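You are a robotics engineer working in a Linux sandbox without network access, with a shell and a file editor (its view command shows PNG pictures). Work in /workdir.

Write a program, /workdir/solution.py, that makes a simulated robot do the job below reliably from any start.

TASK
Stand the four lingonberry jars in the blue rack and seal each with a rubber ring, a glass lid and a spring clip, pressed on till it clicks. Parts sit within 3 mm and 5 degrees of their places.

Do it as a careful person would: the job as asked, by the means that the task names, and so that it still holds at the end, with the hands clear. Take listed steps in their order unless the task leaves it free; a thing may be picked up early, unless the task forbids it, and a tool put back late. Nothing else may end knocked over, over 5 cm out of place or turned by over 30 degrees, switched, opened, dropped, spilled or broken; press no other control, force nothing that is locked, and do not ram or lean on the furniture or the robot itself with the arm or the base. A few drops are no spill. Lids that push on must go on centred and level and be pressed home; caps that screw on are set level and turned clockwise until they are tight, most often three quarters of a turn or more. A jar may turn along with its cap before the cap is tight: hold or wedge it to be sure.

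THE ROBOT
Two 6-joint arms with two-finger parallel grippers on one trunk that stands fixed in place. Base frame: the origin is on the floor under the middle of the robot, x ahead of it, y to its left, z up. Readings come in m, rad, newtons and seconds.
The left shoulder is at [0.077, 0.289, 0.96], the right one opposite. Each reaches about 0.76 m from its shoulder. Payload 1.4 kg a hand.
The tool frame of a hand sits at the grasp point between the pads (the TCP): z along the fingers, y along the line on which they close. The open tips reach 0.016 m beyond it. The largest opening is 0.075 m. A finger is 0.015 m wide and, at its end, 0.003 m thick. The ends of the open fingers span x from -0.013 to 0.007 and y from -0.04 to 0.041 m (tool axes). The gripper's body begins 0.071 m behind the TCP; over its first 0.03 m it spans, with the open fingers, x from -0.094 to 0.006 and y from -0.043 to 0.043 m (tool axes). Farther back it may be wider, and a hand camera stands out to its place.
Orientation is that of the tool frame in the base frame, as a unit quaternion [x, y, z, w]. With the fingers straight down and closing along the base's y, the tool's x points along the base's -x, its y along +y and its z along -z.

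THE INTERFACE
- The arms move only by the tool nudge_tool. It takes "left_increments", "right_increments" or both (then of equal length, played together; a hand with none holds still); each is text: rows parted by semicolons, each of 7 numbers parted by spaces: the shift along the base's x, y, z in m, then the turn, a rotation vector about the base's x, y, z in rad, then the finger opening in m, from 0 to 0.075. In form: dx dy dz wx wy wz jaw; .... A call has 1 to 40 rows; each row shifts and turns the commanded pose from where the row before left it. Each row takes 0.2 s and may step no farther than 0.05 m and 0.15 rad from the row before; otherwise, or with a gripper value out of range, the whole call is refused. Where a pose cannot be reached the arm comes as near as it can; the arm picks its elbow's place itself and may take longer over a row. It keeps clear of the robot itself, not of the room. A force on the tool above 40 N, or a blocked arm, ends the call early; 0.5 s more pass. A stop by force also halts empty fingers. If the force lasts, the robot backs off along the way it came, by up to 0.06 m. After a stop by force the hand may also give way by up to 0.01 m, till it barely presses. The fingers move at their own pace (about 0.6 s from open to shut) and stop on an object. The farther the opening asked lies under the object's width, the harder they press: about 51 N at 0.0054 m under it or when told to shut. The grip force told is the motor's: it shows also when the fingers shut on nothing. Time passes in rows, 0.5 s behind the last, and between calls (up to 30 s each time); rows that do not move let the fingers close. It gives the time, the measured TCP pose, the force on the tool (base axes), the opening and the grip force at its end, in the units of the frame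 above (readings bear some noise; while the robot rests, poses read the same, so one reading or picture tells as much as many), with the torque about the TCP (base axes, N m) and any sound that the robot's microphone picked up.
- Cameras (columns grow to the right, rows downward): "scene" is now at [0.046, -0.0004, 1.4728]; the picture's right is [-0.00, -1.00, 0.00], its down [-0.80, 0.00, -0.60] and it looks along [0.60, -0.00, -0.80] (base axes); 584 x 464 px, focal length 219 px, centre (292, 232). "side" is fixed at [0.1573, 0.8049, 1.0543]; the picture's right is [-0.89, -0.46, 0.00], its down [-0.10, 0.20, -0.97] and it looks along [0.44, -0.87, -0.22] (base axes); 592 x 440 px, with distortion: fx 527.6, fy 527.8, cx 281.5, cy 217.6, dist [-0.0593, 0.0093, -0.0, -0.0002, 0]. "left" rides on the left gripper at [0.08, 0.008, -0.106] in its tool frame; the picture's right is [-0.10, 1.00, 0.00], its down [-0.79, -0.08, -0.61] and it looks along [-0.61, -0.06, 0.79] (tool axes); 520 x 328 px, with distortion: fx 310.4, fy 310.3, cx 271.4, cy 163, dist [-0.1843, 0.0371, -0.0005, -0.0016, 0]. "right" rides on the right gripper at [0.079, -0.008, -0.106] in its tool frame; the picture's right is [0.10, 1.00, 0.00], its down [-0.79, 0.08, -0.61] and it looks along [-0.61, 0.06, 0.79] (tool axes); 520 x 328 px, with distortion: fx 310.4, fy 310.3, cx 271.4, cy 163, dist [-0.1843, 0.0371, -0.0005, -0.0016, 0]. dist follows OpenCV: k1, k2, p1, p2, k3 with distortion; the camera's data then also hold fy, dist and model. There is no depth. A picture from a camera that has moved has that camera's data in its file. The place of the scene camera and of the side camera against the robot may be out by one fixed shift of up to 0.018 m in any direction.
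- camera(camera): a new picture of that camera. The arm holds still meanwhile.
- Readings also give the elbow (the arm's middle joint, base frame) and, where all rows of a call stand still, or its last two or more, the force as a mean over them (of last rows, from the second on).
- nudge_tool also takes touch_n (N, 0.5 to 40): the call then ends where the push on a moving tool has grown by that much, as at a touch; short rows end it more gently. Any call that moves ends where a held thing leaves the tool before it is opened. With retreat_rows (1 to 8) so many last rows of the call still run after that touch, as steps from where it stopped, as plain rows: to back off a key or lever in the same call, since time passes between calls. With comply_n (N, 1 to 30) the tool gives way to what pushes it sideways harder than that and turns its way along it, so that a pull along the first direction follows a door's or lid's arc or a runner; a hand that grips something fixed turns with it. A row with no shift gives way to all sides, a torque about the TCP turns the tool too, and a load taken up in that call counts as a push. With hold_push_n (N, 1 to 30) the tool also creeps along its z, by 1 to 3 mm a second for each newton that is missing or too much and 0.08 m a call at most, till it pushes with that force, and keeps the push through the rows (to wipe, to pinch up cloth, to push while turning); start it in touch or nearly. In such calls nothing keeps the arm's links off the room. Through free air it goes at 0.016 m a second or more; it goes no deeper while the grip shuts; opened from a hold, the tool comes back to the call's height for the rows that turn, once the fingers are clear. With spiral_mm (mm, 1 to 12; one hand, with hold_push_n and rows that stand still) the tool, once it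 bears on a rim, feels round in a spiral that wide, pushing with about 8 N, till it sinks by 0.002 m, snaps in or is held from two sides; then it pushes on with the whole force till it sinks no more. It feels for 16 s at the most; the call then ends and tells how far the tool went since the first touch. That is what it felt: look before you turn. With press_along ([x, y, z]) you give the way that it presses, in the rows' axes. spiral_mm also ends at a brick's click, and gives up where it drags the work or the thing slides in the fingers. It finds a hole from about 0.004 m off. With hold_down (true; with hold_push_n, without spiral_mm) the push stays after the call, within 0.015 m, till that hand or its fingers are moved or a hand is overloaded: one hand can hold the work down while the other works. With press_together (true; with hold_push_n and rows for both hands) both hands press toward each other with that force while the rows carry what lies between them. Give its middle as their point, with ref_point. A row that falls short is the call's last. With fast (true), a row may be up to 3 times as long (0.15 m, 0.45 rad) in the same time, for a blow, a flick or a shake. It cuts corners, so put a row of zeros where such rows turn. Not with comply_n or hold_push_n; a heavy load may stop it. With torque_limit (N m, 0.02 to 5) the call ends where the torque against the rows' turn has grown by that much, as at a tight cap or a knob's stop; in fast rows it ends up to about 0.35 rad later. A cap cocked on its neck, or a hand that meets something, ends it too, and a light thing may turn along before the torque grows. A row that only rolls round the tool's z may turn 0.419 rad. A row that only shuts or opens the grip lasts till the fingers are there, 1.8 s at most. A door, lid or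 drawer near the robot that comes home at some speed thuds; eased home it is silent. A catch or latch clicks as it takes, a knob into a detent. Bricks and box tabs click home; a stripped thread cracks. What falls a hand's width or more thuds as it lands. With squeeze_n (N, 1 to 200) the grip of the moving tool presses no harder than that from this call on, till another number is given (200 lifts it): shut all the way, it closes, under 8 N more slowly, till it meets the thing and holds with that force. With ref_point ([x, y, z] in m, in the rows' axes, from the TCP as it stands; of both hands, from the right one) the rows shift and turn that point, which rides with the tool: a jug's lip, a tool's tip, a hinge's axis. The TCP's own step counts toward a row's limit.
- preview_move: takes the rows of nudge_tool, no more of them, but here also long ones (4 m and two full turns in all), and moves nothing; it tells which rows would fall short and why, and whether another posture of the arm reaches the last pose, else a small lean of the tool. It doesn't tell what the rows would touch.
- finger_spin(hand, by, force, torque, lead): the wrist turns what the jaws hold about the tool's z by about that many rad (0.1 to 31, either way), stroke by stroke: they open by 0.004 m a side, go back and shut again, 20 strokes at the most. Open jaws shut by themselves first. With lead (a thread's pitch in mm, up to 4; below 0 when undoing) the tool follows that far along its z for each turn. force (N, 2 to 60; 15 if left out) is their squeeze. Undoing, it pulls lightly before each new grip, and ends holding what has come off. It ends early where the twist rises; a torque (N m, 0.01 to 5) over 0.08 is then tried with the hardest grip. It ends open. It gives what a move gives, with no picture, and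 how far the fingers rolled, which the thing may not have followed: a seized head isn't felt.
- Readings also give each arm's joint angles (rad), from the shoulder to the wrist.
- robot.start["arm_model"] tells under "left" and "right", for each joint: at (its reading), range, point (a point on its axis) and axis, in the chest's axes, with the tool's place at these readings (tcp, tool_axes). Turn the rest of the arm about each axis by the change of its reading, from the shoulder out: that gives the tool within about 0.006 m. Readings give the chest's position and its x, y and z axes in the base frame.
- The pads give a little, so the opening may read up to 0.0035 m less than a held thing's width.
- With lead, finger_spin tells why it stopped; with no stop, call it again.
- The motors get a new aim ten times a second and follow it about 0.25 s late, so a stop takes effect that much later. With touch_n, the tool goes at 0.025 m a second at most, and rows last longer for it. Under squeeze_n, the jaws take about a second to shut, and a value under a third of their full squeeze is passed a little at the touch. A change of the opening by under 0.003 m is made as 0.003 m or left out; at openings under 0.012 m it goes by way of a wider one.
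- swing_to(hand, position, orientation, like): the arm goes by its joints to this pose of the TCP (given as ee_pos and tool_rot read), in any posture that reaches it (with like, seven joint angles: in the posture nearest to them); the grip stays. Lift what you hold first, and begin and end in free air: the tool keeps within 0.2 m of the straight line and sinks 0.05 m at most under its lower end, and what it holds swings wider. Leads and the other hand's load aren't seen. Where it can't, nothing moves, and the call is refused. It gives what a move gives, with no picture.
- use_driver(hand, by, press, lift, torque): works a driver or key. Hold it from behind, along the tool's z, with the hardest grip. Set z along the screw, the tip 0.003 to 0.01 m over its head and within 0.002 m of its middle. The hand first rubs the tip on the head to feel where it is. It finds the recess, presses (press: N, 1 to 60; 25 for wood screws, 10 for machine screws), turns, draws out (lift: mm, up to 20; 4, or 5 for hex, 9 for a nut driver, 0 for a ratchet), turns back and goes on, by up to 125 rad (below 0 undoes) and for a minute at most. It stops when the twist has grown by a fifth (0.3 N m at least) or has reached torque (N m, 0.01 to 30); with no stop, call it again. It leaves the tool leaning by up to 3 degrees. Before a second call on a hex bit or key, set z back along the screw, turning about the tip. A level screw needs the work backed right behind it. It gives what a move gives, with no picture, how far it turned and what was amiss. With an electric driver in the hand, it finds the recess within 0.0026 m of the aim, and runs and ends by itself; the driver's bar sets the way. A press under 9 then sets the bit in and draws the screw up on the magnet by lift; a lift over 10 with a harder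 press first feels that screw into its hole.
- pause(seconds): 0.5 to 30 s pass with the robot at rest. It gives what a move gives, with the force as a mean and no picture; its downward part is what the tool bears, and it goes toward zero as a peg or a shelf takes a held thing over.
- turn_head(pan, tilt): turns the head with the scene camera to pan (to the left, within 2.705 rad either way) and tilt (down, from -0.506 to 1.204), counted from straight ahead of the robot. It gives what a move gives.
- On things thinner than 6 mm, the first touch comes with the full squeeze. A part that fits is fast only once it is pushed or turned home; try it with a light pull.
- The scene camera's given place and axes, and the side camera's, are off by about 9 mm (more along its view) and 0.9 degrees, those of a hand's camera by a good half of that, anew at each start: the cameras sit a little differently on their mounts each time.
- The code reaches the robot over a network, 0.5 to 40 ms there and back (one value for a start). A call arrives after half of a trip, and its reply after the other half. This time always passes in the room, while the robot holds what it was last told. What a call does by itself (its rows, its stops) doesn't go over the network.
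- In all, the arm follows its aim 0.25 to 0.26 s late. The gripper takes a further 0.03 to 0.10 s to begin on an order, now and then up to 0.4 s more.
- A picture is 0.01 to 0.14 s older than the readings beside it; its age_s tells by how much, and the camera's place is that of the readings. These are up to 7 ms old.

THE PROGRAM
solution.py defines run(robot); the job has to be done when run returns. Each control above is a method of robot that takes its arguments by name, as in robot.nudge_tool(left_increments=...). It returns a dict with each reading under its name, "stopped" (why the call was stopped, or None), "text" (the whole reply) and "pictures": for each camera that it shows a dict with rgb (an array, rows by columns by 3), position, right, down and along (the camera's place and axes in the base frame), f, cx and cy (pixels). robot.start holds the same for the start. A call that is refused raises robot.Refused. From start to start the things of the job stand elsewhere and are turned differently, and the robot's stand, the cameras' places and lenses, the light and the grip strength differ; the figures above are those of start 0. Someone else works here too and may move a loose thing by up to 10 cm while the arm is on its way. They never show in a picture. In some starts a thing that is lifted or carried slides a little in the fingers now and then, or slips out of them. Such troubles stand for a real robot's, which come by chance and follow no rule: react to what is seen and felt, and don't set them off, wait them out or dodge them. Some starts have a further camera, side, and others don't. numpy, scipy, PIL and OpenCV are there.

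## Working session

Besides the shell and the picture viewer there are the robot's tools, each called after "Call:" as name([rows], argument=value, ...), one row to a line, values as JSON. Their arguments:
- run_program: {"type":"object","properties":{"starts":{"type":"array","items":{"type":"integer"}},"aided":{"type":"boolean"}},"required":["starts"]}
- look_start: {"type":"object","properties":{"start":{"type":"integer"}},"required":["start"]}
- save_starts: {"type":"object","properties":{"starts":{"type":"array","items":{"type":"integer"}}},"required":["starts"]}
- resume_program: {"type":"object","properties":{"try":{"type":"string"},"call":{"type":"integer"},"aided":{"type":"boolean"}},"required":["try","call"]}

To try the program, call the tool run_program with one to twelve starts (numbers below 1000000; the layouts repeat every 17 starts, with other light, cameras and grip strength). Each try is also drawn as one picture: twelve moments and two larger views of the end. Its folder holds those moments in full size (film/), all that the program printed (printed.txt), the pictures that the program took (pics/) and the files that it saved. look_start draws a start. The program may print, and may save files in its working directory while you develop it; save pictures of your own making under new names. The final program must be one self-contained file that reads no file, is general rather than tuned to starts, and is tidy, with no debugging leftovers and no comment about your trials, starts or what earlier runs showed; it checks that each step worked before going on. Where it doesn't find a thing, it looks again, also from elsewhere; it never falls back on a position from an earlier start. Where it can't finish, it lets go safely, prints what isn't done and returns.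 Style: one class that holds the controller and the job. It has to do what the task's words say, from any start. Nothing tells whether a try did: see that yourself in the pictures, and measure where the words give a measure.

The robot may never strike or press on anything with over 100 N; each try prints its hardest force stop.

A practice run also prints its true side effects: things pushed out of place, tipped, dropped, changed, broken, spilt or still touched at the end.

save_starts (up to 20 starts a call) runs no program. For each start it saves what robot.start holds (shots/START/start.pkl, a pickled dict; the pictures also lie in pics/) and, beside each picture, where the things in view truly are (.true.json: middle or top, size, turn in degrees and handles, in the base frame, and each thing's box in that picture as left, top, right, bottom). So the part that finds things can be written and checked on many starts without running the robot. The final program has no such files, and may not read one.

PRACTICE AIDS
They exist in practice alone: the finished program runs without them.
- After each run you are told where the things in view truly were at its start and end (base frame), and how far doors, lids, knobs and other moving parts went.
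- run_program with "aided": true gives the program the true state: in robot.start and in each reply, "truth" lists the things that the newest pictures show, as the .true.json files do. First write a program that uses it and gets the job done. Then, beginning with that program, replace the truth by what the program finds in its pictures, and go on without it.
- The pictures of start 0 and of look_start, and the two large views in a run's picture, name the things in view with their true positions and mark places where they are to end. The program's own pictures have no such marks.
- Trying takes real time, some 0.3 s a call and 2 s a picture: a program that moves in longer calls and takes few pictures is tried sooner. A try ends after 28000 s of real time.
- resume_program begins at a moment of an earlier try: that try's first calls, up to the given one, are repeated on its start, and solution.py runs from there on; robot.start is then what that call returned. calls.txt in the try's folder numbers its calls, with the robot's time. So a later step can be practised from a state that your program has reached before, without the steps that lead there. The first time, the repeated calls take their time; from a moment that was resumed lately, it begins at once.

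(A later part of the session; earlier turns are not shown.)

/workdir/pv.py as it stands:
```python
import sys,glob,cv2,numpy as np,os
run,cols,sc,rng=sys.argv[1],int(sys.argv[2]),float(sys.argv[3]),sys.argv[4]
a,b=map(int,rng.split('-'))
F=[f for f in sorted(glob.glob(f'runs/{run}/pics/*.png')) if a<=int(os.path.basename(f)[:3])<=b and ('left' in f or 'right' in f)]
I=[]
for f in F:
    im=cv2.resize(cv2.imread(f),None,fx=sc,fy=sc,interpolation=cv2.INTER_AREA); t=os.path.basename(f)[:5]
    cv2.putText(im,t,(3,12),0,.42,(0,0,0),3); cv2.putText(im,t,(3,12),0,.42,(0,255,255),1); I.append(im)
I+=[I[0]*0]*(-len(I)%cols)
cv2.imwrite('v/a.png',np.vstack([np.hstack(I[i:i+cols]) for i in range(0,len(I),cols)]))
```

Call:
run_program(starts=[2000,2001,2002,2003,2004,2005,2006,2007,2008,2009,2010,2011])

```text
start 2000: the program ran to its end; ended at 1148 s after 735 calls; force stops 0; side effects: none; picture: runs/081_start2000/film.png
truly, at the start (base frame, m): preserving rack middle [0.406, -0.072, 0.759], turned -88.0 degrees; lingonberry jar middle [0.573, 0.343, 0.768], turned 89.0 degrees; rubber ring middle [0.46, 0.13, 0.767], turned -90.0 degrees; glass lid middle [0.462, 0.251, 0.756], turned 0.0 degrees; lingonberry jar middle [0.485, -0.449, 0.786], turned 75.0 degrees; rubber ring middle [0.46, -0.25, 0.767], turned -90.0 degrees; glass lid middle [0.477, -0.365, 0.756], turned 1.0 degrees; lingonberry jar middle [0.246, 0.373, 0.786], turned -53.0 degrees; rubber ring middle [0.29, 0.13, 0.767], turned -90.0 degrees; glass lid middle [0.391, 0.347, 0.756], turned 5.0 degrees; lingonberry jar middle [0.257, -0.434, 0.786], turned 99.0 degrees; rubber ring middle [0.29, -0.25, 0.767], turned -90.0 degrees; glass lid middle [0.381, -0.361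, 0.756], turned 88.0 degrees; spring clip middle [0.382, 0.13, 0.772], turned -90.0 degrees; spring clip middle [0.381, -0.247, 0.772], turned -65.0 degrees; spring clip middle [0.276, 0.243, 0.772], turned 106.0 degrees
truly, at the end (base frame, m): preserving rack middle [0.406, -0.072, 0.759], turned -88.0 degrees; lingonberry jar middle [0.455, -0.02, 0.784], turned 59.0 degrees; rubber ring middle [0.356, -0.023, 0.813], turned -114.0 degrees; glass lid middle [0.454, -0.021, 0.821], turned -35.0 degrees; lingonberry jar middle [0.358, -0.123, 0.784], turned 126.0 degrees; rubber ring middle [0.358, -0.123, 0.813], turned -72.0 degrees; glass lid middle [0.358, -0.122, 0.821], turned 41.0 degrees; lingonberry jar middle [0.355, -0.023, 0.784], turned -122.0 degrees; rubber ring middle [0.455, -0.02, 0.813], turned 146.0 degrees; glass lid middle [0.355, -0.023, 0.821], turned -53.0 degrees; lingonberry jar middle [0.457, -0.12, 0.784], turned 159.0 degrees; rubber ring middle [0.458, -0.12, 0.813], turned -81.0 degrees; glass lid middle [0.457, -0.12, 0.821], turned 123.0 degrees; spring clip middle [0.461, -0.022, 0.826], turned -104.0 degrees; spring clip middle [0.463, -0.116, 0.826], turned -52.0 degrees; spring clip middle [0.35, -0.027, 0.826], turned 122.0 degrees
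Well 1: jar sealed
Well 2: jar sealed
Well 3: jar sealed
Well 4: jar sealed

start 2001: the program ran to its end; ended at 1091 s after 694 calls; force stops 0; side effects: none; picture: runs/081_start2001/film.png
truly, at the start (base frame, m): preserving rack middle [0.407, -0.065, 0.759], turned -94.0 degrees; lingonberry jar middle [0.46, 0.33, 0.786], turned -90.0 degrees; rubber ring middle [0.46, 0.13, 0.767], turned -90.0 degrees; glass lid middle [0.572, 0.319, 0.746], turned -94.0 degrees; lingonberry jar middle [0.542, -0.425, 0.776], turned 11.0 degrees; rubber ring middle [0.451, -0.254, 0.767], turned -90.0 degrees; glass lid middle [0.506, -0.339, 0.754], turned 29.0 degrees; lingonberry jar middle [0.277, 0.368, 0.786], turned -161.0 degrees; rubber ring middle [0.29, 0.13, 0.767], turned -90.0 degrees; glass lid middle [0.375, 0.33, 0.756], turned -90.0 degrees; lingonberry jar middle [0.262, -0.429, 0.786], turned -97.0 degrees; rubber ring middle [0.281, -0.253, 0.767], turned -90.0 degrees; glass lid middle [0.398, -0.341, 0.756], turned 8.0 degrees; spring clip middle [0.397, 0.218, 0.772], turned -120.0 degrees; spring clip middle [0.372, -0.251, 0.772], turned -65.0 degrees; spring clip middle [0.233, 0.225, 0.77], turned -165.0 degrees
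truly, at the end (base frame, m): preserving rack middle [0.407, -0.066, 0.759], turned -94.0 degrees; lingonberry jar middle [0.354, -0.111, 0.784], turned -148.0 degrees; rubber ring middle [0.362, -0.011, 0.813], turned -115.0 degrees; glass lid middle [0.461, -0.02, 0.821], turned -134.0 degrees; lingonberry jar middle [0.46, -0.02, 0.784], turned 47.0 degrees; rubber ring middle [0.354, -0.111, 0.813], turned -67.0 degrees; glass lid middle [0.453, -0.118, 0.821], turned 44.0 degrees; lingonberry jar middle [0.362, -0.011, 0.784], turned 107.0 degrees; rubber ring middle [0.46, -0.019, 0.813], turned -130.0 degrees; glass lid middle [0.362, -0.011, 0.821], turned -126.0 degrees; lingonberry jar middle [0.453, -0.119, 0.784], turned -36.0 degrees; rubber ring middle [0.452, -0.119, 0.813], turned -106.0 degrees; glass lid middle [0.354, -0.111, 0.821], turned 65.0 degrees; spring clip middle [0.357, -0.117, 0.826], turned -154.0 degrees; spring clip middle [0.465, -0.014, 0.826], turned -38.0 degrees; spring clip middle [0.356, -0.007, 0.826], turned 50.0 degrees
the clip is not where it was
Well 1: jar sealed
Well 2: jar sealed
Well 3: jar sealed
Well 4: jar sealed

start 2002: the program ran to its end; ended at 1112 s after 716 calls; force stops 0; side effects: none; picture: runs/081_start2002/film.png
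truly, at the start (base frame, m): preserving rack middle [0.445, -0.052, 0.759], turned -87.0 degrees; lingonberry jar middle [0.51, 0.33, 0.786], turned -90.0 degrees; rubber ring middle [0.51, 0.13, 0.767], turned -90.0 degrees; glass lid middle [0.626, 0.264, 0.746], turned -54.0 degrees; lingonberry jar middle [0.601, -0.464, 0.776], turned 119.0 degrees; rubber ring middle [0.49, -0.256, 0.767], turned -87.0 degrees; glass lid middle [0.547, -0.34, 0.755], turned 77.0 degrees; lingonberry jar middle [0.303, 0.23, 0.786], turned -20.0 degrees; rubber ring middle [0.34, 0.13, 0.767], turned -90.0 degrees; glass lid middle [0.425, 0.33, 0.756], turned -90.0 degrees; lingonberry jar middle [0.289, -0.445, 0.786], turned 11.0 degrees; rubber ring middle [0.32, -0.267, 0.767], turned -87.0 degrees; glass lid middle [0.43, -0.367, 0.756], turned 12.0 degrees; spring clip middle [0.321, 0.373, 0.765], turned -13.0 degrees; spring clip middle [0.411, -0.258, 0.772], turned -62.0 degrees; spring clip middle [0.402, 0.223, 0.772], turned 26.0 degrees
truly, at the end (base frame, m): preserving rack middle [0.445, -0.052, 0.759], turned -87.0 degrees; lingonberry jar middle [0.492, 0.0, 0.784], turned -130.0 degrees; rubber ring middle [0.491, 0.001, 0.813], turned -103.0 degrees; glass lid middle [0.491, -0.001, 0.821], turned -87.0 degrees; lingonberry jar middle [0.497, -0.099, 0.784], turned 161.0 degrees; rubber ring middle [0.498, -0.1, 0.813], turned -70.0 degrees; glass lid middle [0.498, -0.099, 0.821], turned 102.0 degrees; lingonberry jar middle [0.392, -0.005, 0.784], turned -53.0 degrees; rubber ring middle [0.392, -0.004, 0.813], turned -112.0 degrees; glass lid middle [0.392, -0.005, 0.821], turned -154.0 degrees; lingonberry jar middle [0.397, -0.104, 0.784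], turned 111.0 degrees; rubber ring middle [0.397, -0.103, 0.813], turned -103.0 degrees; glass lid middle [0.397, -0.103, 0.821], turned 54.0 degrees; spring clip middle [0.399, -0.006, 0.826], turned -104.0 degrees; spring clip middle [0.502, -0.094, 0.826], turned -42.0 degrees; spring clip middle [0.491, 0.007, 0.826], turned 4.0 degrees
the lid is not where it was
the lid is not where it was
Well 1: jar sealed
Well 2: jar sealed
Well 3: jar sealed
Well 4: jar sealed

start 2003: the program ran to its end; ended at 1137 s after 716 calls; force stops 0; side effects: none; picture: runs/081_start2003/film.png
truly, at the start (base frame, m): preserving rack middle [0.479, -0.063, 0.759], turned 179.0 degrees; lingonberry jar middle [0.558, 0.339, 0.786], turned -87.0 degrees; rubber ring middle [0.569, 0.139, 0.767], turned -87.0 degrees; glass lid middle [0.616, 0.251, 0.754], turned -20.0 degrees; lingonberry jar middle [0.576, -0.407, 0.786], turned -91.0 degrees; rubber ring middle [0.566, -0.264, 0.767], turned -88.0 degrees; glass lid middle [0.489, -0.373, 0.756], turned 95.0 degrees; lingonberry jar middle [0.378, 0.445, 0.768], turned 0.0 degrees; rubber ring middle [0.399, 0.13, 0.767], turned -87.0 degrees; glass lid middle [0.473, 0.335, 0.756], turned -87.0 degrees; lingonberry jar middle [0.369, -0.394, 0.786], turned -158.0 degrees; rubber ring middle [0.396, -0.269, 0.767], turned -88.0 degrees; glass lid middle [0.486, -0.467, 0.756], turned -88.0 degrees; spring clip middle [0.47, 0.237, 0.772], turned -162.0 degrees; spring clip middle [0.487, -0.264, 0.772], turned -63.0 degrees; spring clip middle [0.359, 0.256, 0.77], turned -142.0 degrees
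truly, at the end (base frame, m): preserving rack middle [0.479, -0.063, 0.759], turned 179.0 degrees; lingonberry jar middle [0.53, -0.015, 0.784], turned -123.0 degrees; rubber ring middle [0.43, -0.013, 0.813], turned -139.0 degrees; glass lid middle [0.531, -0.015, 0.821], turned -46.0 degrees; lingonberry jar middle [0.529, -0.114, 0.784], turned -42.0 degrees; rubber ring middle [0.53, -0.114, 0.813], turned -85.0 degrees; glass lid middle [0.428, -0.114, 0.821], turned 146.0 degrees; lingonberry jar middle [0.429, -0.013, 0.784], turned -102.0 degrees; rubber ring middle [0.53, -0.015, 0.813], turned -122.0 degrees; glass lid middle [0.43, -0.014, 0.821], turned -176.0 degrees; lingonberry jar middle [0.429, -0.113, 0.784], turned -115.0 degrees; rubber ring middle [0.428, -0.113, 0.813], turned -73.0 degrees; glass lid middle [0.53, -0.115, 0.821], turned -30.0 degrees; spring clip middle [0.426, -0.119, 0.826], turned 156.0 degrees; spring clip middle [0.534, -0.11, 0.826], turned -46.0 degrees; spring clip middle [0.43, -0.02, 0.826], turned -176.0 degrees
Well 1: jar sealed
Well 2: jar sealed
Well 3: jar sealed
Well 4: jar sealed

start 2004: the program ran to its end; ended at 1275 s after 813 calls; force stops 0; side effects: none; picture: runs/081_start2004/film.png
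truly, at the start (base frame, m): preserving rack middle [0.504, 0.046, 0.759], turned -91.0 degrees; lingonberry jar middle [0.558, 0.454, 0.786], turned 3.0 degrees; rubber ring middle [0.538, 0.239, 0.767], turned -95.0 degrees; glass lid middle [0.651, 0.381, 0.746], turned -41.0 degrees; lingonberry jar middle [0.56, -0.35, 0.786], turned -90.0 degrees; rubber ring middle [0.56, -0.15, 0.767], turned -90.0 degrees; glass lid middle [0.671, -0.334, 0.746], turned 119.0 degrees; lingonberry jar middle [0.366, 0.483, 0.786], turned -34.0 degrees; rubber ring middle [0.369, 0.254, 0.767], turned -95.0 degrees; glass lid middle [0.471, 0.446, 0.756], turned -95.0 degrees; lingonberry jar middle [0.381, -0.379, 0.786], turned 114.0 degrees; rubber ring middle [0.39, -0.15, 0.767], turned -90.0 degrees; glass lid middle [0.496, -0.272, 0.756], turned -2.0 degrees; spring clip middle [0.46, 0.246, 0.772], turned -95.0 degrees; spring clip middle [0.481, -0.147, 0.772], turned -65.0 degrees; spring clip middle [0.36, 0.367, 0.772], turned 144.0 degrees
truly, at the end (base frame, m): preserving rack middle [0.504, 0.046, 0.759], turned -91.0 degrees; lingonberry jar middle [0.553, 0.096, 0.784], turned -38.0 degrees; rubber ring middle [0.554, 0.096, 0.813], turned -134.0 degrees; glass lid middle [0.554, 0.096, 0.821], turned -73.0 degrees; lingonberry jar middle [0.552, -0.004, 0.784], turned -53.0 degrees; rubber ring middle [0.452, -0.004, 0.813], turned -115.0 degrees; glass lid middle [0.552, -0.005, 0.821], turned 152.0 degrees; lingonberry jar middle [0.454, 0.097, 0.784], turned -94.0 degrees; rubber ring middle [0.453, 0.097, 0.813], turned -103.0 degrees; glass lid middle [0.454, 0.097, 0.821], turned -143.0 degrees; lingonberry jar middle [0.452, -0.004, 0.784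], turned 164.0 degrees; rubber ring middle [0.552, -0.005, 0.813], turned -71.0 degrees; glass lid middle [0.452, -0.004, 0.821], turned -18.0 degrees; spring clip middle [0.46, 0.095, 0.826], turned -115.0 degrees; spring clip middle [0.457, 0.001, 0.826], turned -48.0 degrees; spring clip middle [0.547, 0.094, 0.826], turned 105.0 degrees
the lid is not where it was
Well 1: jar sealed
Well 2: jar sealed
Well 3: jar sealed
Well 4: jar sealed

start 2005: the program ran to its end; ended at 4479 s after 2748 calls; force stops 0; side effects: none; picture: runs/081_start2005/film.png
truly, at the start (base frame, m): preserving rack middle [0.428, -0.056, 0.759], turned -94.0 degrees; lingonberry jar middle [0.504, 0.357, 0.786], turned 86.0 degrees; rubber ring middle [0.51, 0.13, 0.767], turned -90.0 degrees; glass lid middle [0.586, 0.227, 0.746], turned 31.0 degrees; lingonberry jar middle [0.51, -0.45, 0.786], turned -90.0 degrees; rubber ring middle [0.51, -0.25, 0.767], turned -90.0 degrees; glass lid middle [0.558, -0.341, 0.756], turned 165.0 degrees; lingonberry jar middle [0.477, 0.224, 0.786], turned -122.0 degrees; rubber ring middle [0.34, 0.13, 0.767], turned -90.0 degrees; glass lid middle [0.298, 0.357, 0.755], turned -39.0 degrees; lingonberry jar middle [0.371, -0.561, 0.768], turned 170.0 degrees; rubber ring middle [0.34, -0.25, 0.767], turned -90.0 degrees; glass lid middle [0.62, -0.433, 0.746], turned -84.0 degrees; spring clip middle [0.434, 0.114, 0.772], turned -99.0 degrees; spring clip middle [0.431, -0.247, 0.772], turned -65.0 degrees; spring clip middle [0.341, 0.223, 0.772], turned -88.0 degrees
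truly, at the end (base frame, m): preserving rack middle [0.428, -0.056, 0.759], turned -94.0 degrees; lingonberry jar middle [0.481, -0.008, 0.784], turned 45.0 degrees; rubber ring middle [0.382, -0.003, 0.813], turned -163.0 degrees; glass lid middle [0.481, -0.009, 0.821], turned -11.0 degrees; lingonberry jar middle [0.375, -0.102, 0.784], turned -37.0 degrees; rubber ring middle [0.474, -0.108, 0.813], turned -116.0 degrees; glass lid middle [0.487, -0.168, 0.751], turned -36.0 degrees; lingonberry jar middle [0.382, -0.003, 0.784], turned -155.0 degrees; rubber ring middle [0.482, -0.008, 0.813], turned -120.0 degrees; glass lid middle [0.382, -0.004, 0.821], turned -20.0 degrees; lingonberry jar middle [0.475, -0.108, 0.784], turned -144.0 degrees; rubber ring middle [0.375, -0.102, 0.813], turned -38.0 degrees; glass lid middle [0.475, -0.109, 0.821], turned -60.0 degrees; spring clip middle [0.488, -0.011, 0.826], turned -111.0 degrees; spring clip middle [0.48, -0.103, 0.826], turned -49.0 degrees; spring clip middle [0.388, -0.006, 0.826], turned -117.0 degrees
the lid is not in the hand
the lid doesn't go down onto its seat
the lid is not where it was
the lid doesn't go down onto its seat
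the lid doesn't go down onto its seat
the lid doesn't go down onto its seat
the lid is not where it was
the lid doesn't go down onto its seat
the lid doesn't go down onto its seat
the lid doesn't go down onto its seat
the lid doesn't go down onto its seat
the fingers have missed the lid or its middle
the lid doesn't go down onto its seat
the lid doesn't go down onto its seat
the lid doesn't go down onto its seat
the lid doesn't go down onto its seat
the lid doesn't go down onto its seat
the lid doesn't go down onto its seat
the lid doesn't go down onto its seat
the lid doesn't go down onto its seat
the lid doesn't go down onto its seat
the lid doesn't go down onto its seat
the lid doesn't go down onto its seat
the lid doesn't go down onto its seat
the lid doesn't go down onto its seat
the lid doesn't go down onto its seat
the lid doesn't go down onto its seat
the lid doesn't go down onto its seat
the lid doesn't go down onto its seat
Well 1: not done, it lacks lid, clip
Well 2: jar sealed
Well 3: jar sealed
Well 4: jar sealed

start 2006: the program ran to its end; ended at 1218 s after 770 calls; force stops 0; side effects: none; picture: runs/081_start2006/film.png
truly, at the start (base frame, m): preserving rack middle [0.513, -0.068, 0.759], turned -87.0 degrees; lingonberry jar middle [0.678, 0.33, 0.768], turned 80.0 degrees; rubber ring middle [0.56, 0.13, 0.767], turned -90.0 degrees; glass lid middle [0.64, 0.208, 0.746], turned -118.0 degrees; lingonberry jar middle [0.636, -0.449, 0.776], turned 135.0 degrees; rubber ring middle [0.551, -0.249, 0.767], turned -87.0 degrees; glass lid middle [0.578, -0.322, 0.756], turned 74.0 degrees; lingonberry jar middle [0.392, 0.347, 0.786], turned -90.0 degrees; rubber ring middle [0.39, 0.13, 0.767], turned -90.0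 degrees; glass lid middle [0.475, 0.33, 0.756], turned -90.0 degrees; lingonberry jar middle [0.393, -0.459, 0.786], turned -87.0 degrees; rubber ring middle [0.381, -0.259, 0.767], turned -87.0 degrees; glass lid middle [0.478, -0.454, 0.756], turned -87.0 degrees; spring clip middle [0.468, 0.217, 0.772], turned 122.0 degrees; spring clip middle [0.472, -0.251, 0.772], turned -62.0 degrees; spring clip middle [0.359, 0.205, 0.77], turned -115.0 degrees
truly, at the end (base frame, m): preserving rack middle [0.513, -0.068, 0.759], turned -87.0 degrees; lingonberry jar middle [0.559, -0.016, 0.784], turned -14.0 degrees; rubber ring middle [0.461, -0.022, 0.813], turned -108.0 degrees; glass lid middle [0.56, -0.017, 0.821], turned -113.0 degrees; lingonberry jar middle [0.565, -0.116, 0.784], turned 171.0 degrees; rubber ring middle [0.564, -0.115, 0.813], turned -130.0 degrees; glass lid middle [0.566, -0.115, 0.821], turned 126.0 degrees; lingonberry jar middle [0.461, -0.022, 0.784], turned -136.0 degrees; rubber ring middle [0.56, -0.016, 0.813], turned -101.0 degrees; glass lid middle [0.461, -0.021, 0.821], turned -117.0 degrees; lingonberry jar middle [0.466, -0.121, 0.784], turned -37.0 degrees; rubber ring middle [0.466, -0.121, 0.813], turned -59.0 degrees; glass lid middle [0.466, -0.121, 0.821], turned -42.0 degrees; spring clip middle [0.454, -0.022, 0.826], turned 95.0 degrees; spring clip middle [0.57, -0.111, 0.826], turned -47.0 degrees; spring clip middle [0.563, -0.021, 0.826], turned -147.0 degrees
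Well 1: jar sealed
Well 2: jar sealed
Well 3: jar sealed
Well 4: jar sealed

start 2007: the program ran to its end; ended at 1301 s after 836 calls; force stops 0; side effects: none; picture: runs/081_start2007/film.png
truly, at the start (base frame, m): preserving rack middle [0.395, -0.014, 0.759], turned -100.0 degrees; lingonberry jar middle [0.47, 0.406, 0.786], turned -69.0 degrees; rubber ring middle [0.46, 0.18, 0.767], turned -90.0 degrees; glass lid middle [0.499, 0.248, 0.756], turned 28.0 degrees; lingonberry jar middle [0.476, -0.397, 0.786], turned 101.0 degrees; rubber ring middle [0.46, -0.2, 0.767], turned -90.0 degrees; glass lid middle [0.496, -0.264, 0.756], turned 50.0 degrees; lingonberry jar middle [0.353, 0.49, 0.768], turned 1.0 degrees; rubber ring middle [0.29, 0.18, 0.767], turned -90.0 degrees; glass lid middle [0.361, 0.161, 0.756], turned 85.0 degrees; lingonberry jar middle [0.272, -0.379, 0.786], turned 162.0 degrees; rubber ring middle [0.29, -0.2, 0.767], turned -90.0 degrees; glass lid middle [0.375, -0.4, 0.756], turned -90.0 degrees; spring clip middle [0.4, 0.286, 0.772], turned 87.0 degrees; spring clip middle [0.381, -0.197, 0.772], turned -65.0 degrees; spring clip middle [0.283, 0.302, 0.772], turned -13.0 degrees
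truly, at the end (base frame, m): preserving rack middle [0.395, -0.014, 0.759], turned -100.0 degrees; lingonberry jar middle [0.355, 0.043, 0.784], turned -123.0 degrees; rubber ring middle [0.453, 0.027, 0.813], turned -136.0 degrees; glass lid middle [0.356, 0.043, 0.821], turned -21.0 degrees; lingonberry jar middle [0.338, -0.054, 0.784], turned 157.0 degrees; rubber ring middle [0.338, -0.054, 0.813], turned -60.0 degrees; glass lid middle [0.435, -0.073, 0.821], turned 106.0 degrees; lingonberry jar middle [0.454, 0.027, 0.784], turned -63.0 degrees; rubber ring middle [0.355, 0.043, 0.813], turned -96.0 degrees; glass lid middle [0.454, 0.026, 0.821], turned 75.0 degrees; lingonberry jar middle [0.435, -0.073, 0.784], turned -99.0 degrees; rubber ring middle [0.434, -0.073, 0.813], turned -126.0 degrees; glass lid middle [0.339, -0.055, 0.821], turned -32.0 degrees; spring clip middle [0.334, -0.049, 0.826], turned 36.0 degrees; spring clip middle [0.44, -0.069, 0.826], turned -50.0 degrees; spring clip middle [0.452, 0.033, 0.826], turned 10.0 degrees
Well 1: jar sealed
Well 2: jar sealed
Well 3: jar sealed
Well 4: jar sealed

start 2008: the program ran to its end; ended at 1140 s after 725 calls; force stops 0; side effects: none; picture: runs/081_start2008/film.png
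truly, at the start (base frame, m): preserving rack middle [0.43, 0.096, 0.759], turned -98.0 degrees; lingonberry jar middle [0.557, 0.508, 0.786], turned -81.0 degrees; rubber ring middle [0.552, 0.289, 0.767], turned -93.0 degrees; glass lid middle [0.539, 0.41, 0.756], turned 178.0 degrees; lingonberry jar middle [0.573, -0.301, 0.786], turned -111.0 degrees; rubber ring middle [0.56, -0.1, 0.767], turned -90.0 degrees; glass lid middle [0.619, -0.207, 0.753], turned 161.0 degrees; lingonberry jar middle [0.358, 0.506, 0.786], turned 0.0 degrees; rubber ring middle [0.383, 0.298, 0.767], turned -93.0 degrees; glass lid middle [0.478, 0.493, 0.756], turned -93.0 degrees; lingonberry jar middle [0.384, -0.411, 0.768], turned -173.0 degrees; rubber ring middle [0.39, -0.1, 0.767], turned -90.0 degrees; glass lid middle [0.475, -0.3, 0.756], turned -90.0 degrees; spring clip middle [0.474, 0.293, 0.772], turned -93.0 degrees; spring clip middle [0.439, -0.212, 0.772], turned 176.0 degrees; spring clip middle [0.354, 0.42, 0.77], turned -73.0 degrees
truly, at the end (base frame, m): preserving rack middle [0.43, 0.096, 0.759], turned -98.0 degrees; lingonberry jar middle [0.487, 0.139, 0.784], turned -108.0 degrees; rubber ring middle [0.472, 0.038, 0.813], turned -131.0 degrees; glass lid middle [0.487, 0.14, 0.821], turned 158.0 degrees; lingonberry jar middle [0.472, 0.039, 0.784], turned -70.0 degrees; rubber ring middle [0.375, 0.052, 0.813], turned -91.0 degrees; glass lid middle [0.472, 0.038, 0.821], turned -164.0 degrees; lingonberry jar middle [0.388, 0.152, 0.784], turned -61.0 degrees; rubber ring middle [0.488, 0.139, 0.813], turned -123.0 degrees; glass lid middle [0.389, 0.152, 0.821], turned -144.0 degrees; lingonberry jar middle [0.374, 0.052, 0.784],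 turned 41.0 degrees; rubber ring middle [0.389, 0.152, 0.813], turned -91.0 degrees; glass lid middle [0.374, 0.052, 0.821], turned -12.0 degrees; spring clip middle [0.394, 0.149, 0.826], turned -118.0 degrees; spring clip middle [0.475, 0.033, 0.826], turned -158.0 degrees; spring clip middle [0.493, 0.136, 0.826], turned -116.0 degrees
Well 1: jar sealed
Well 2: jar sealed
Well 3: jar sealed
Well 4: jar sealed

start 2009: the program ran to its end; ended at 1185 s after 764 calls; force stops 0; side effects: none; picture: runs/081_start2009/film.png
truly, at the start (base frame, m): preserving rack middle [0.401, 0.039, 0.759], turned -87.0 degrees; lingonberry jar middle [0.522, 0.457, 0.776], turned -79.0 degrees; rubber ring middle [0.465, 0.236, 0.767], turned -84.0 degrees; glass lid middle [0.497, 0.327, 0.756], turned 147.0 degrees; lingonberry jar middle [0.451, -0.343, 0.786], turned -88.0 degrees; rubber ring middle [0.444, -0.143, 0.767], turned -88.0 degrees; glass lid middle [0.564, -0.249, 0.746], turned 127.0 degrees; lingonberry jar middle [0.29, 0.437, 0.786], turned 92.0 degrees; rubber ring middle [0.296, 0.22, 0.767], turned -84.0 degrees; glass lid middle [0.383, 0.454, 0.756], turned -149.0 degrees; lingonberry jar middle [0.256, -0.455, 0.768], turned -6.0 degrees; rubber ring middle [0.274, -0.149, 0.767], turned -88.0 degrees; glass lid middle [0.356, -0.362, 0.756], turned 104.0 degrees; spring clip middle [0.387, 0.229, 0.772], turned -84.0 degrees; spring clip middle [0.367, -0.197, 0.772], turned 6.0 degrees; spring clip middle [0.307, 0.334, 0.772], turned 87.0 degrees
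truly, at the end (base frame, m): preserving rack middle [0.401, 0.039, 0.759], turned -87.0 degrees; lingonberry jar middle [0.454, -0.007, 0.784], turned -123.0 degrees; rubber ring middle [0.45, 0.092, 0.813], turned -82.0 degrees; glass lid middle [0.45, 0.091, 0.821], turned 113.0 degrees; lingonberry jar middle [0.355, -0.013, 0.784], turned -53.0 degrees; rubber ring middle [0.356, -0.013, 0.813], turned -27.0 degrees; glass lid middle [0.454, -0.007, 0.821], turned 156.0 degrees; lingonberry jar middle [0.449, 0.092, 0.784], turned -3.0 degrees; rubber ring middle [0.348, 0.087, 0.813], turned -94.0 degrees; glass lid middle [0.348, 0.087, 0.821], turned 146.0 degrees; lingonberry jar middle [0.348, 0.087, 0.784], turned 64.0 degrees; rubber ring middle [0.453, -0.008, 0.813], turned -71.0 degrees; glass lid middle [0.356, -0.013, 0.821], turned 160.0 degrees; spring clip middle [0.354, 0.085, 0.826], turned -109.0 degrees; spring clip middle [0.451, -0.001, 0.826], turned 27.0 degrees; spring clip middle [0.447, 0.098, 0.826], turned 19.0 degrees
the jar is not where it was
Well 1: jar sealed
Well 2: jar sealed
Well 3: jar sealed
Well 4: jar sealed

start 2010: the program ran to its end; ended at 1059 s after 677 calls; force stops 0; side effects: none; picture: runs/081_start2010/film.png
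truly, at the start (base frame, m): preserving rack middle [0.392, -0.046, 0.759], turned -90.0 degrees; lingonberry jar middle [0.577, 0.333, 0.768], turned -89.0 degrees; rubber ring middle [0.46, 0.13, 0.767], turned -90.0 degrees; glass lid middle [0.517, 0.169, 0.754], turned -93.0 degrees; lingonberry jar middle [0.378, -0.377, 0.786], turned -88.0 degrees; rubber ring middle [0.463, -0.257, 0.767], turned -89.0 degrees; glass lid middle [0.495, -0.374, 0.756], turned 70.0 degrees; lingonberry jar middle [0.29, 0.368, 0.786], turned 150.0 degrees; rubber ring middle [0.29, 0.13, 0.767], turned -90.0 degrees; glass lid middle [0.263, 0.251, 0.756], turned 130.0 degrees; lingonberry jar middle [0.269, -0.493, 0.786], turned 31.0 degrees; rubber ring middle [0.293, -0.26, 0.767], turned -89.0 degrees; glass lid middle [0.53, -0.458, 0.753], turned 17.0 degrees; spring clip middle [0.382, 0.13, 0.772], turned -90.0 degrees; spring clip middle [0.437, -0.463, 0.772], turned -151.0 degrees; spring clip middle [0.372, 0.237, 0.772], turned -136.0 degrees
truly, at the end (base frame, m): preserving rack middle [0.392, -0.046, 0.759], turned -90.0 degrees; lingonberry jar middle [0.443, 0.005, 0.784], turned -151.0 degrees; rubber ring middle [0.442, 0.005, 0.813], turned -122.0 degrees; glass lid middle [0.443, 0.005, 0.821], turned -121.0 degrees; lingonberry jar middle [0.442, -0.095, 0.784], turned -47.0 degrees; rubber ring middle [0.341, 0.004, 0.813], turned -59.0 degrees; glass lid middle [0.343, -0.097, 0.821], turned 100.0 degrees; lingonberry jar middle [0.342, 0.004, 0.784], turned 87.0 degrees; rubber ring middle [0.343, -0.097, 0.813], turned -127.0 degrees; glass lid middle [0.342, 0.005, 0.821], turned 153.0 degrees; lingonberry jar middle [0.343, -0.097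, 0.784], turned 141.0 degrees; rubber ring middle [0.442, -0.095, 0.813], turned -79.0 degrees; glass lid middle [0.442, -0.095, 0.821], turned 46.0 degrees; spring clip middle [0.347, 0.001, 0.826], turned -124.0 degrees; spring clip middle [0.449, -0.096, 0.826], turned -101.0 degrees; spring clip middle [0.444, -0.001, 0.826], turned -166.0 degrees
Well 1: jar sealed
Well 2: jar sealed
Well 3: jar sealed
Well 4: jar sealed

start 2011: the program ran to its end; ended at 1517 s after 935 calls; force stops 0; side effects: none; picture: runs/081_start2011/film.png
truly, at the start (base frame, m): preserving rack middle [0.268, -0.004, 0.759], turned -93.0 degrees; lingonberry jar middle [0.49, 0.381, 0.781], turned 136.0 degrees; rubber ring middle [0.421, 0.188, 0.767], turned -90.0 degrees; glass lid middle [0.448, 0.28, 0.756], turned -141.0 degrees; lingonberry jar middle [0.526, -0.393, 0.768], turned -97.0 degrees; rubber ring middle [0.41, -0.2, 0.767], turned -90.0 degrees; glass lid middle [0.365, -0.308, 0.756], turned 81.0 degrees; lingonberry jar middle [0.285, 0.372, 0.786], turned -179.0 degrees; rubber ring middle [0.251, 0.186, 0.767], turned -90.0 degrees; glass lid middle [0.367, 0.393, 0.756], turned -101.0 degrees; lingonberry jar middle [0.279, -0.441, 0.786], turned 178.0 degrees; rubber ring middle [0.24, -0.2, 0.767], turned -90.0 degrees; glass lid middle [0.371, -0.417, 0.756], turned 93.0 degrees; spring clip middle [0.343, 0.187, 0.772], turned -90.0 degrees; spring clip middle [0.331, -0.197, 0.772], turned -65.0 degrees; spring clip middle [0.252, 0.269, 0.772], turned 68.0 degrees
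truly, at the end (base frame, m): preserving rack middle [0.268, -0.004, 0.759], turned -93.0 degrees; lingonberry jar middle [0.32, 0.043, 0.784], turned 95.0 degrees; rubber ring middle [0.216, -0.05, 0.813], turned -14.0 degrees; glass lid middle [0.317, -0.057, 0.821], turned 166.0 degrees; lingonberry jar middle [0.216, -0.05, 0.784], turned -34.0 degrees; rubber ring middle [0.321, 0.044, 0.813], turned 6.0 degrees; glass lid middle [0.321, 0.044, 0.821], turned 136.0 degrees; lingonberry jar middle [0.316, -0.056, 0.784], turned 126.0 degrees; rubber ring middle [0.222, 0.049, 0.813], turned -42.0 degrees; glass lid middle [0.222, 0.048, 0.821], turned 169.0 degrees; lingonberry jar middle [0.221, 0.049, 0.784], turned -127.0 degrees; rubber ring middle [0.317, -0.056, 0.813], turned -113.0 degrees; glass lid middle [0.216, -0.049, 0.821], turned -173.0 degrees; spring clip middle [0.322, -0.06, 0.826], turned -122.0 degrees; spring clip middle [0.324, 0.049, 0.826], turned -31.0 degrees; spring clip middle [0.216, 0.045, 0.826], turned 121.0 degrees
the jar is not where it was
the jar is not where it was
the jar is not where it was
the jar has turned too far in the hand
the jar is not where it was
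the ring doesn't come off its seat
the ring doesn't come off its seat
Well 1: jar sealed
Well 2: jar sealed
Well 3: jar sealed
Well 4: jar sealed
```

```bash
cd /workdir
python3 - <<'EOF'
import glob,os,json,cv2,numpy as np
F=sorted(glob.glob('runs/081_start2005/pics/*.png'),key=lambda f:int(os.path.basename(f).split('_')[0]))
F=[f for f in F if 440<=int(os.path.basename(f).split('_')[0])<=720]
print([os.path.basename(f)[:5] for f in F])
EOF
python3 pv.py 081_start2005 6 0.45 470-680
```

```text
['447_r', '452_r', '465_r', '469_r', '471_r', '477_r', '481_r', '486_r', '495_r', '501_r', '510_r', '514_r', '534_r', '538_r', '540_r', '545_r', '549_r', '553_r', '563_r', '569_r', '579_r', '584_r', '586_r', '591_r', '595_r', '601_r', '610_r', '615_r', '617_r', '622_r', '630_r', '636_l', '638_l', '644_l', '648_l', '652_l', '660_l', '670_l', '675_l', '679_l', '683_l', '688_l', '692_l', '698_l', '709_l', '715_l']
```

View /workdir/v/a.png

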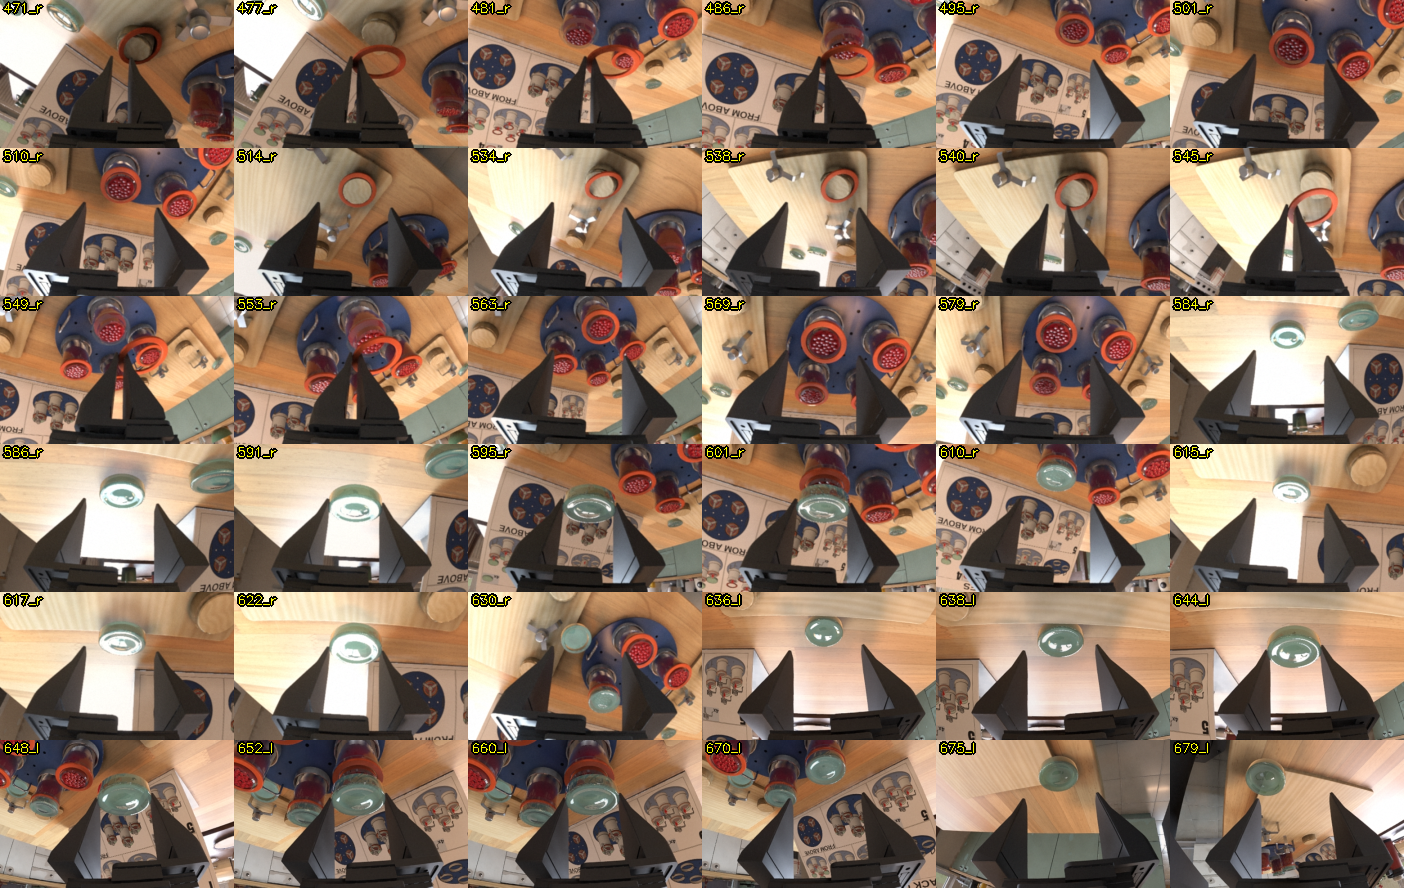

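```bash
cd /workdir && python3 - <<'EOF'
import glob,os,json,cv2,numpy as np
F=sorted(glob.glob('runs/081_start2005/pics/*.png'),key=lambda f:int(os.path.basename(f).split('_')[0]))
F=[f for f in F if 715<=int(os.path.basename(f).split('_')[0])][:9]
I=[]
for f in F:
    c=cv2.resize(cv2.imread(f)[0:200,130:410],(420,300),interpolation=cv2.INTER_CUBIC); cv2.putText(c,os.path.basename(f),(3,14),0,.5,(0,255,255),1); I.append(c)
cv2.imwrite('v/a.png',np.vstack([np.hstack(I[i:i+3]) for i in range(0,9,3)]))
EOF
```

```text
(no output)
```

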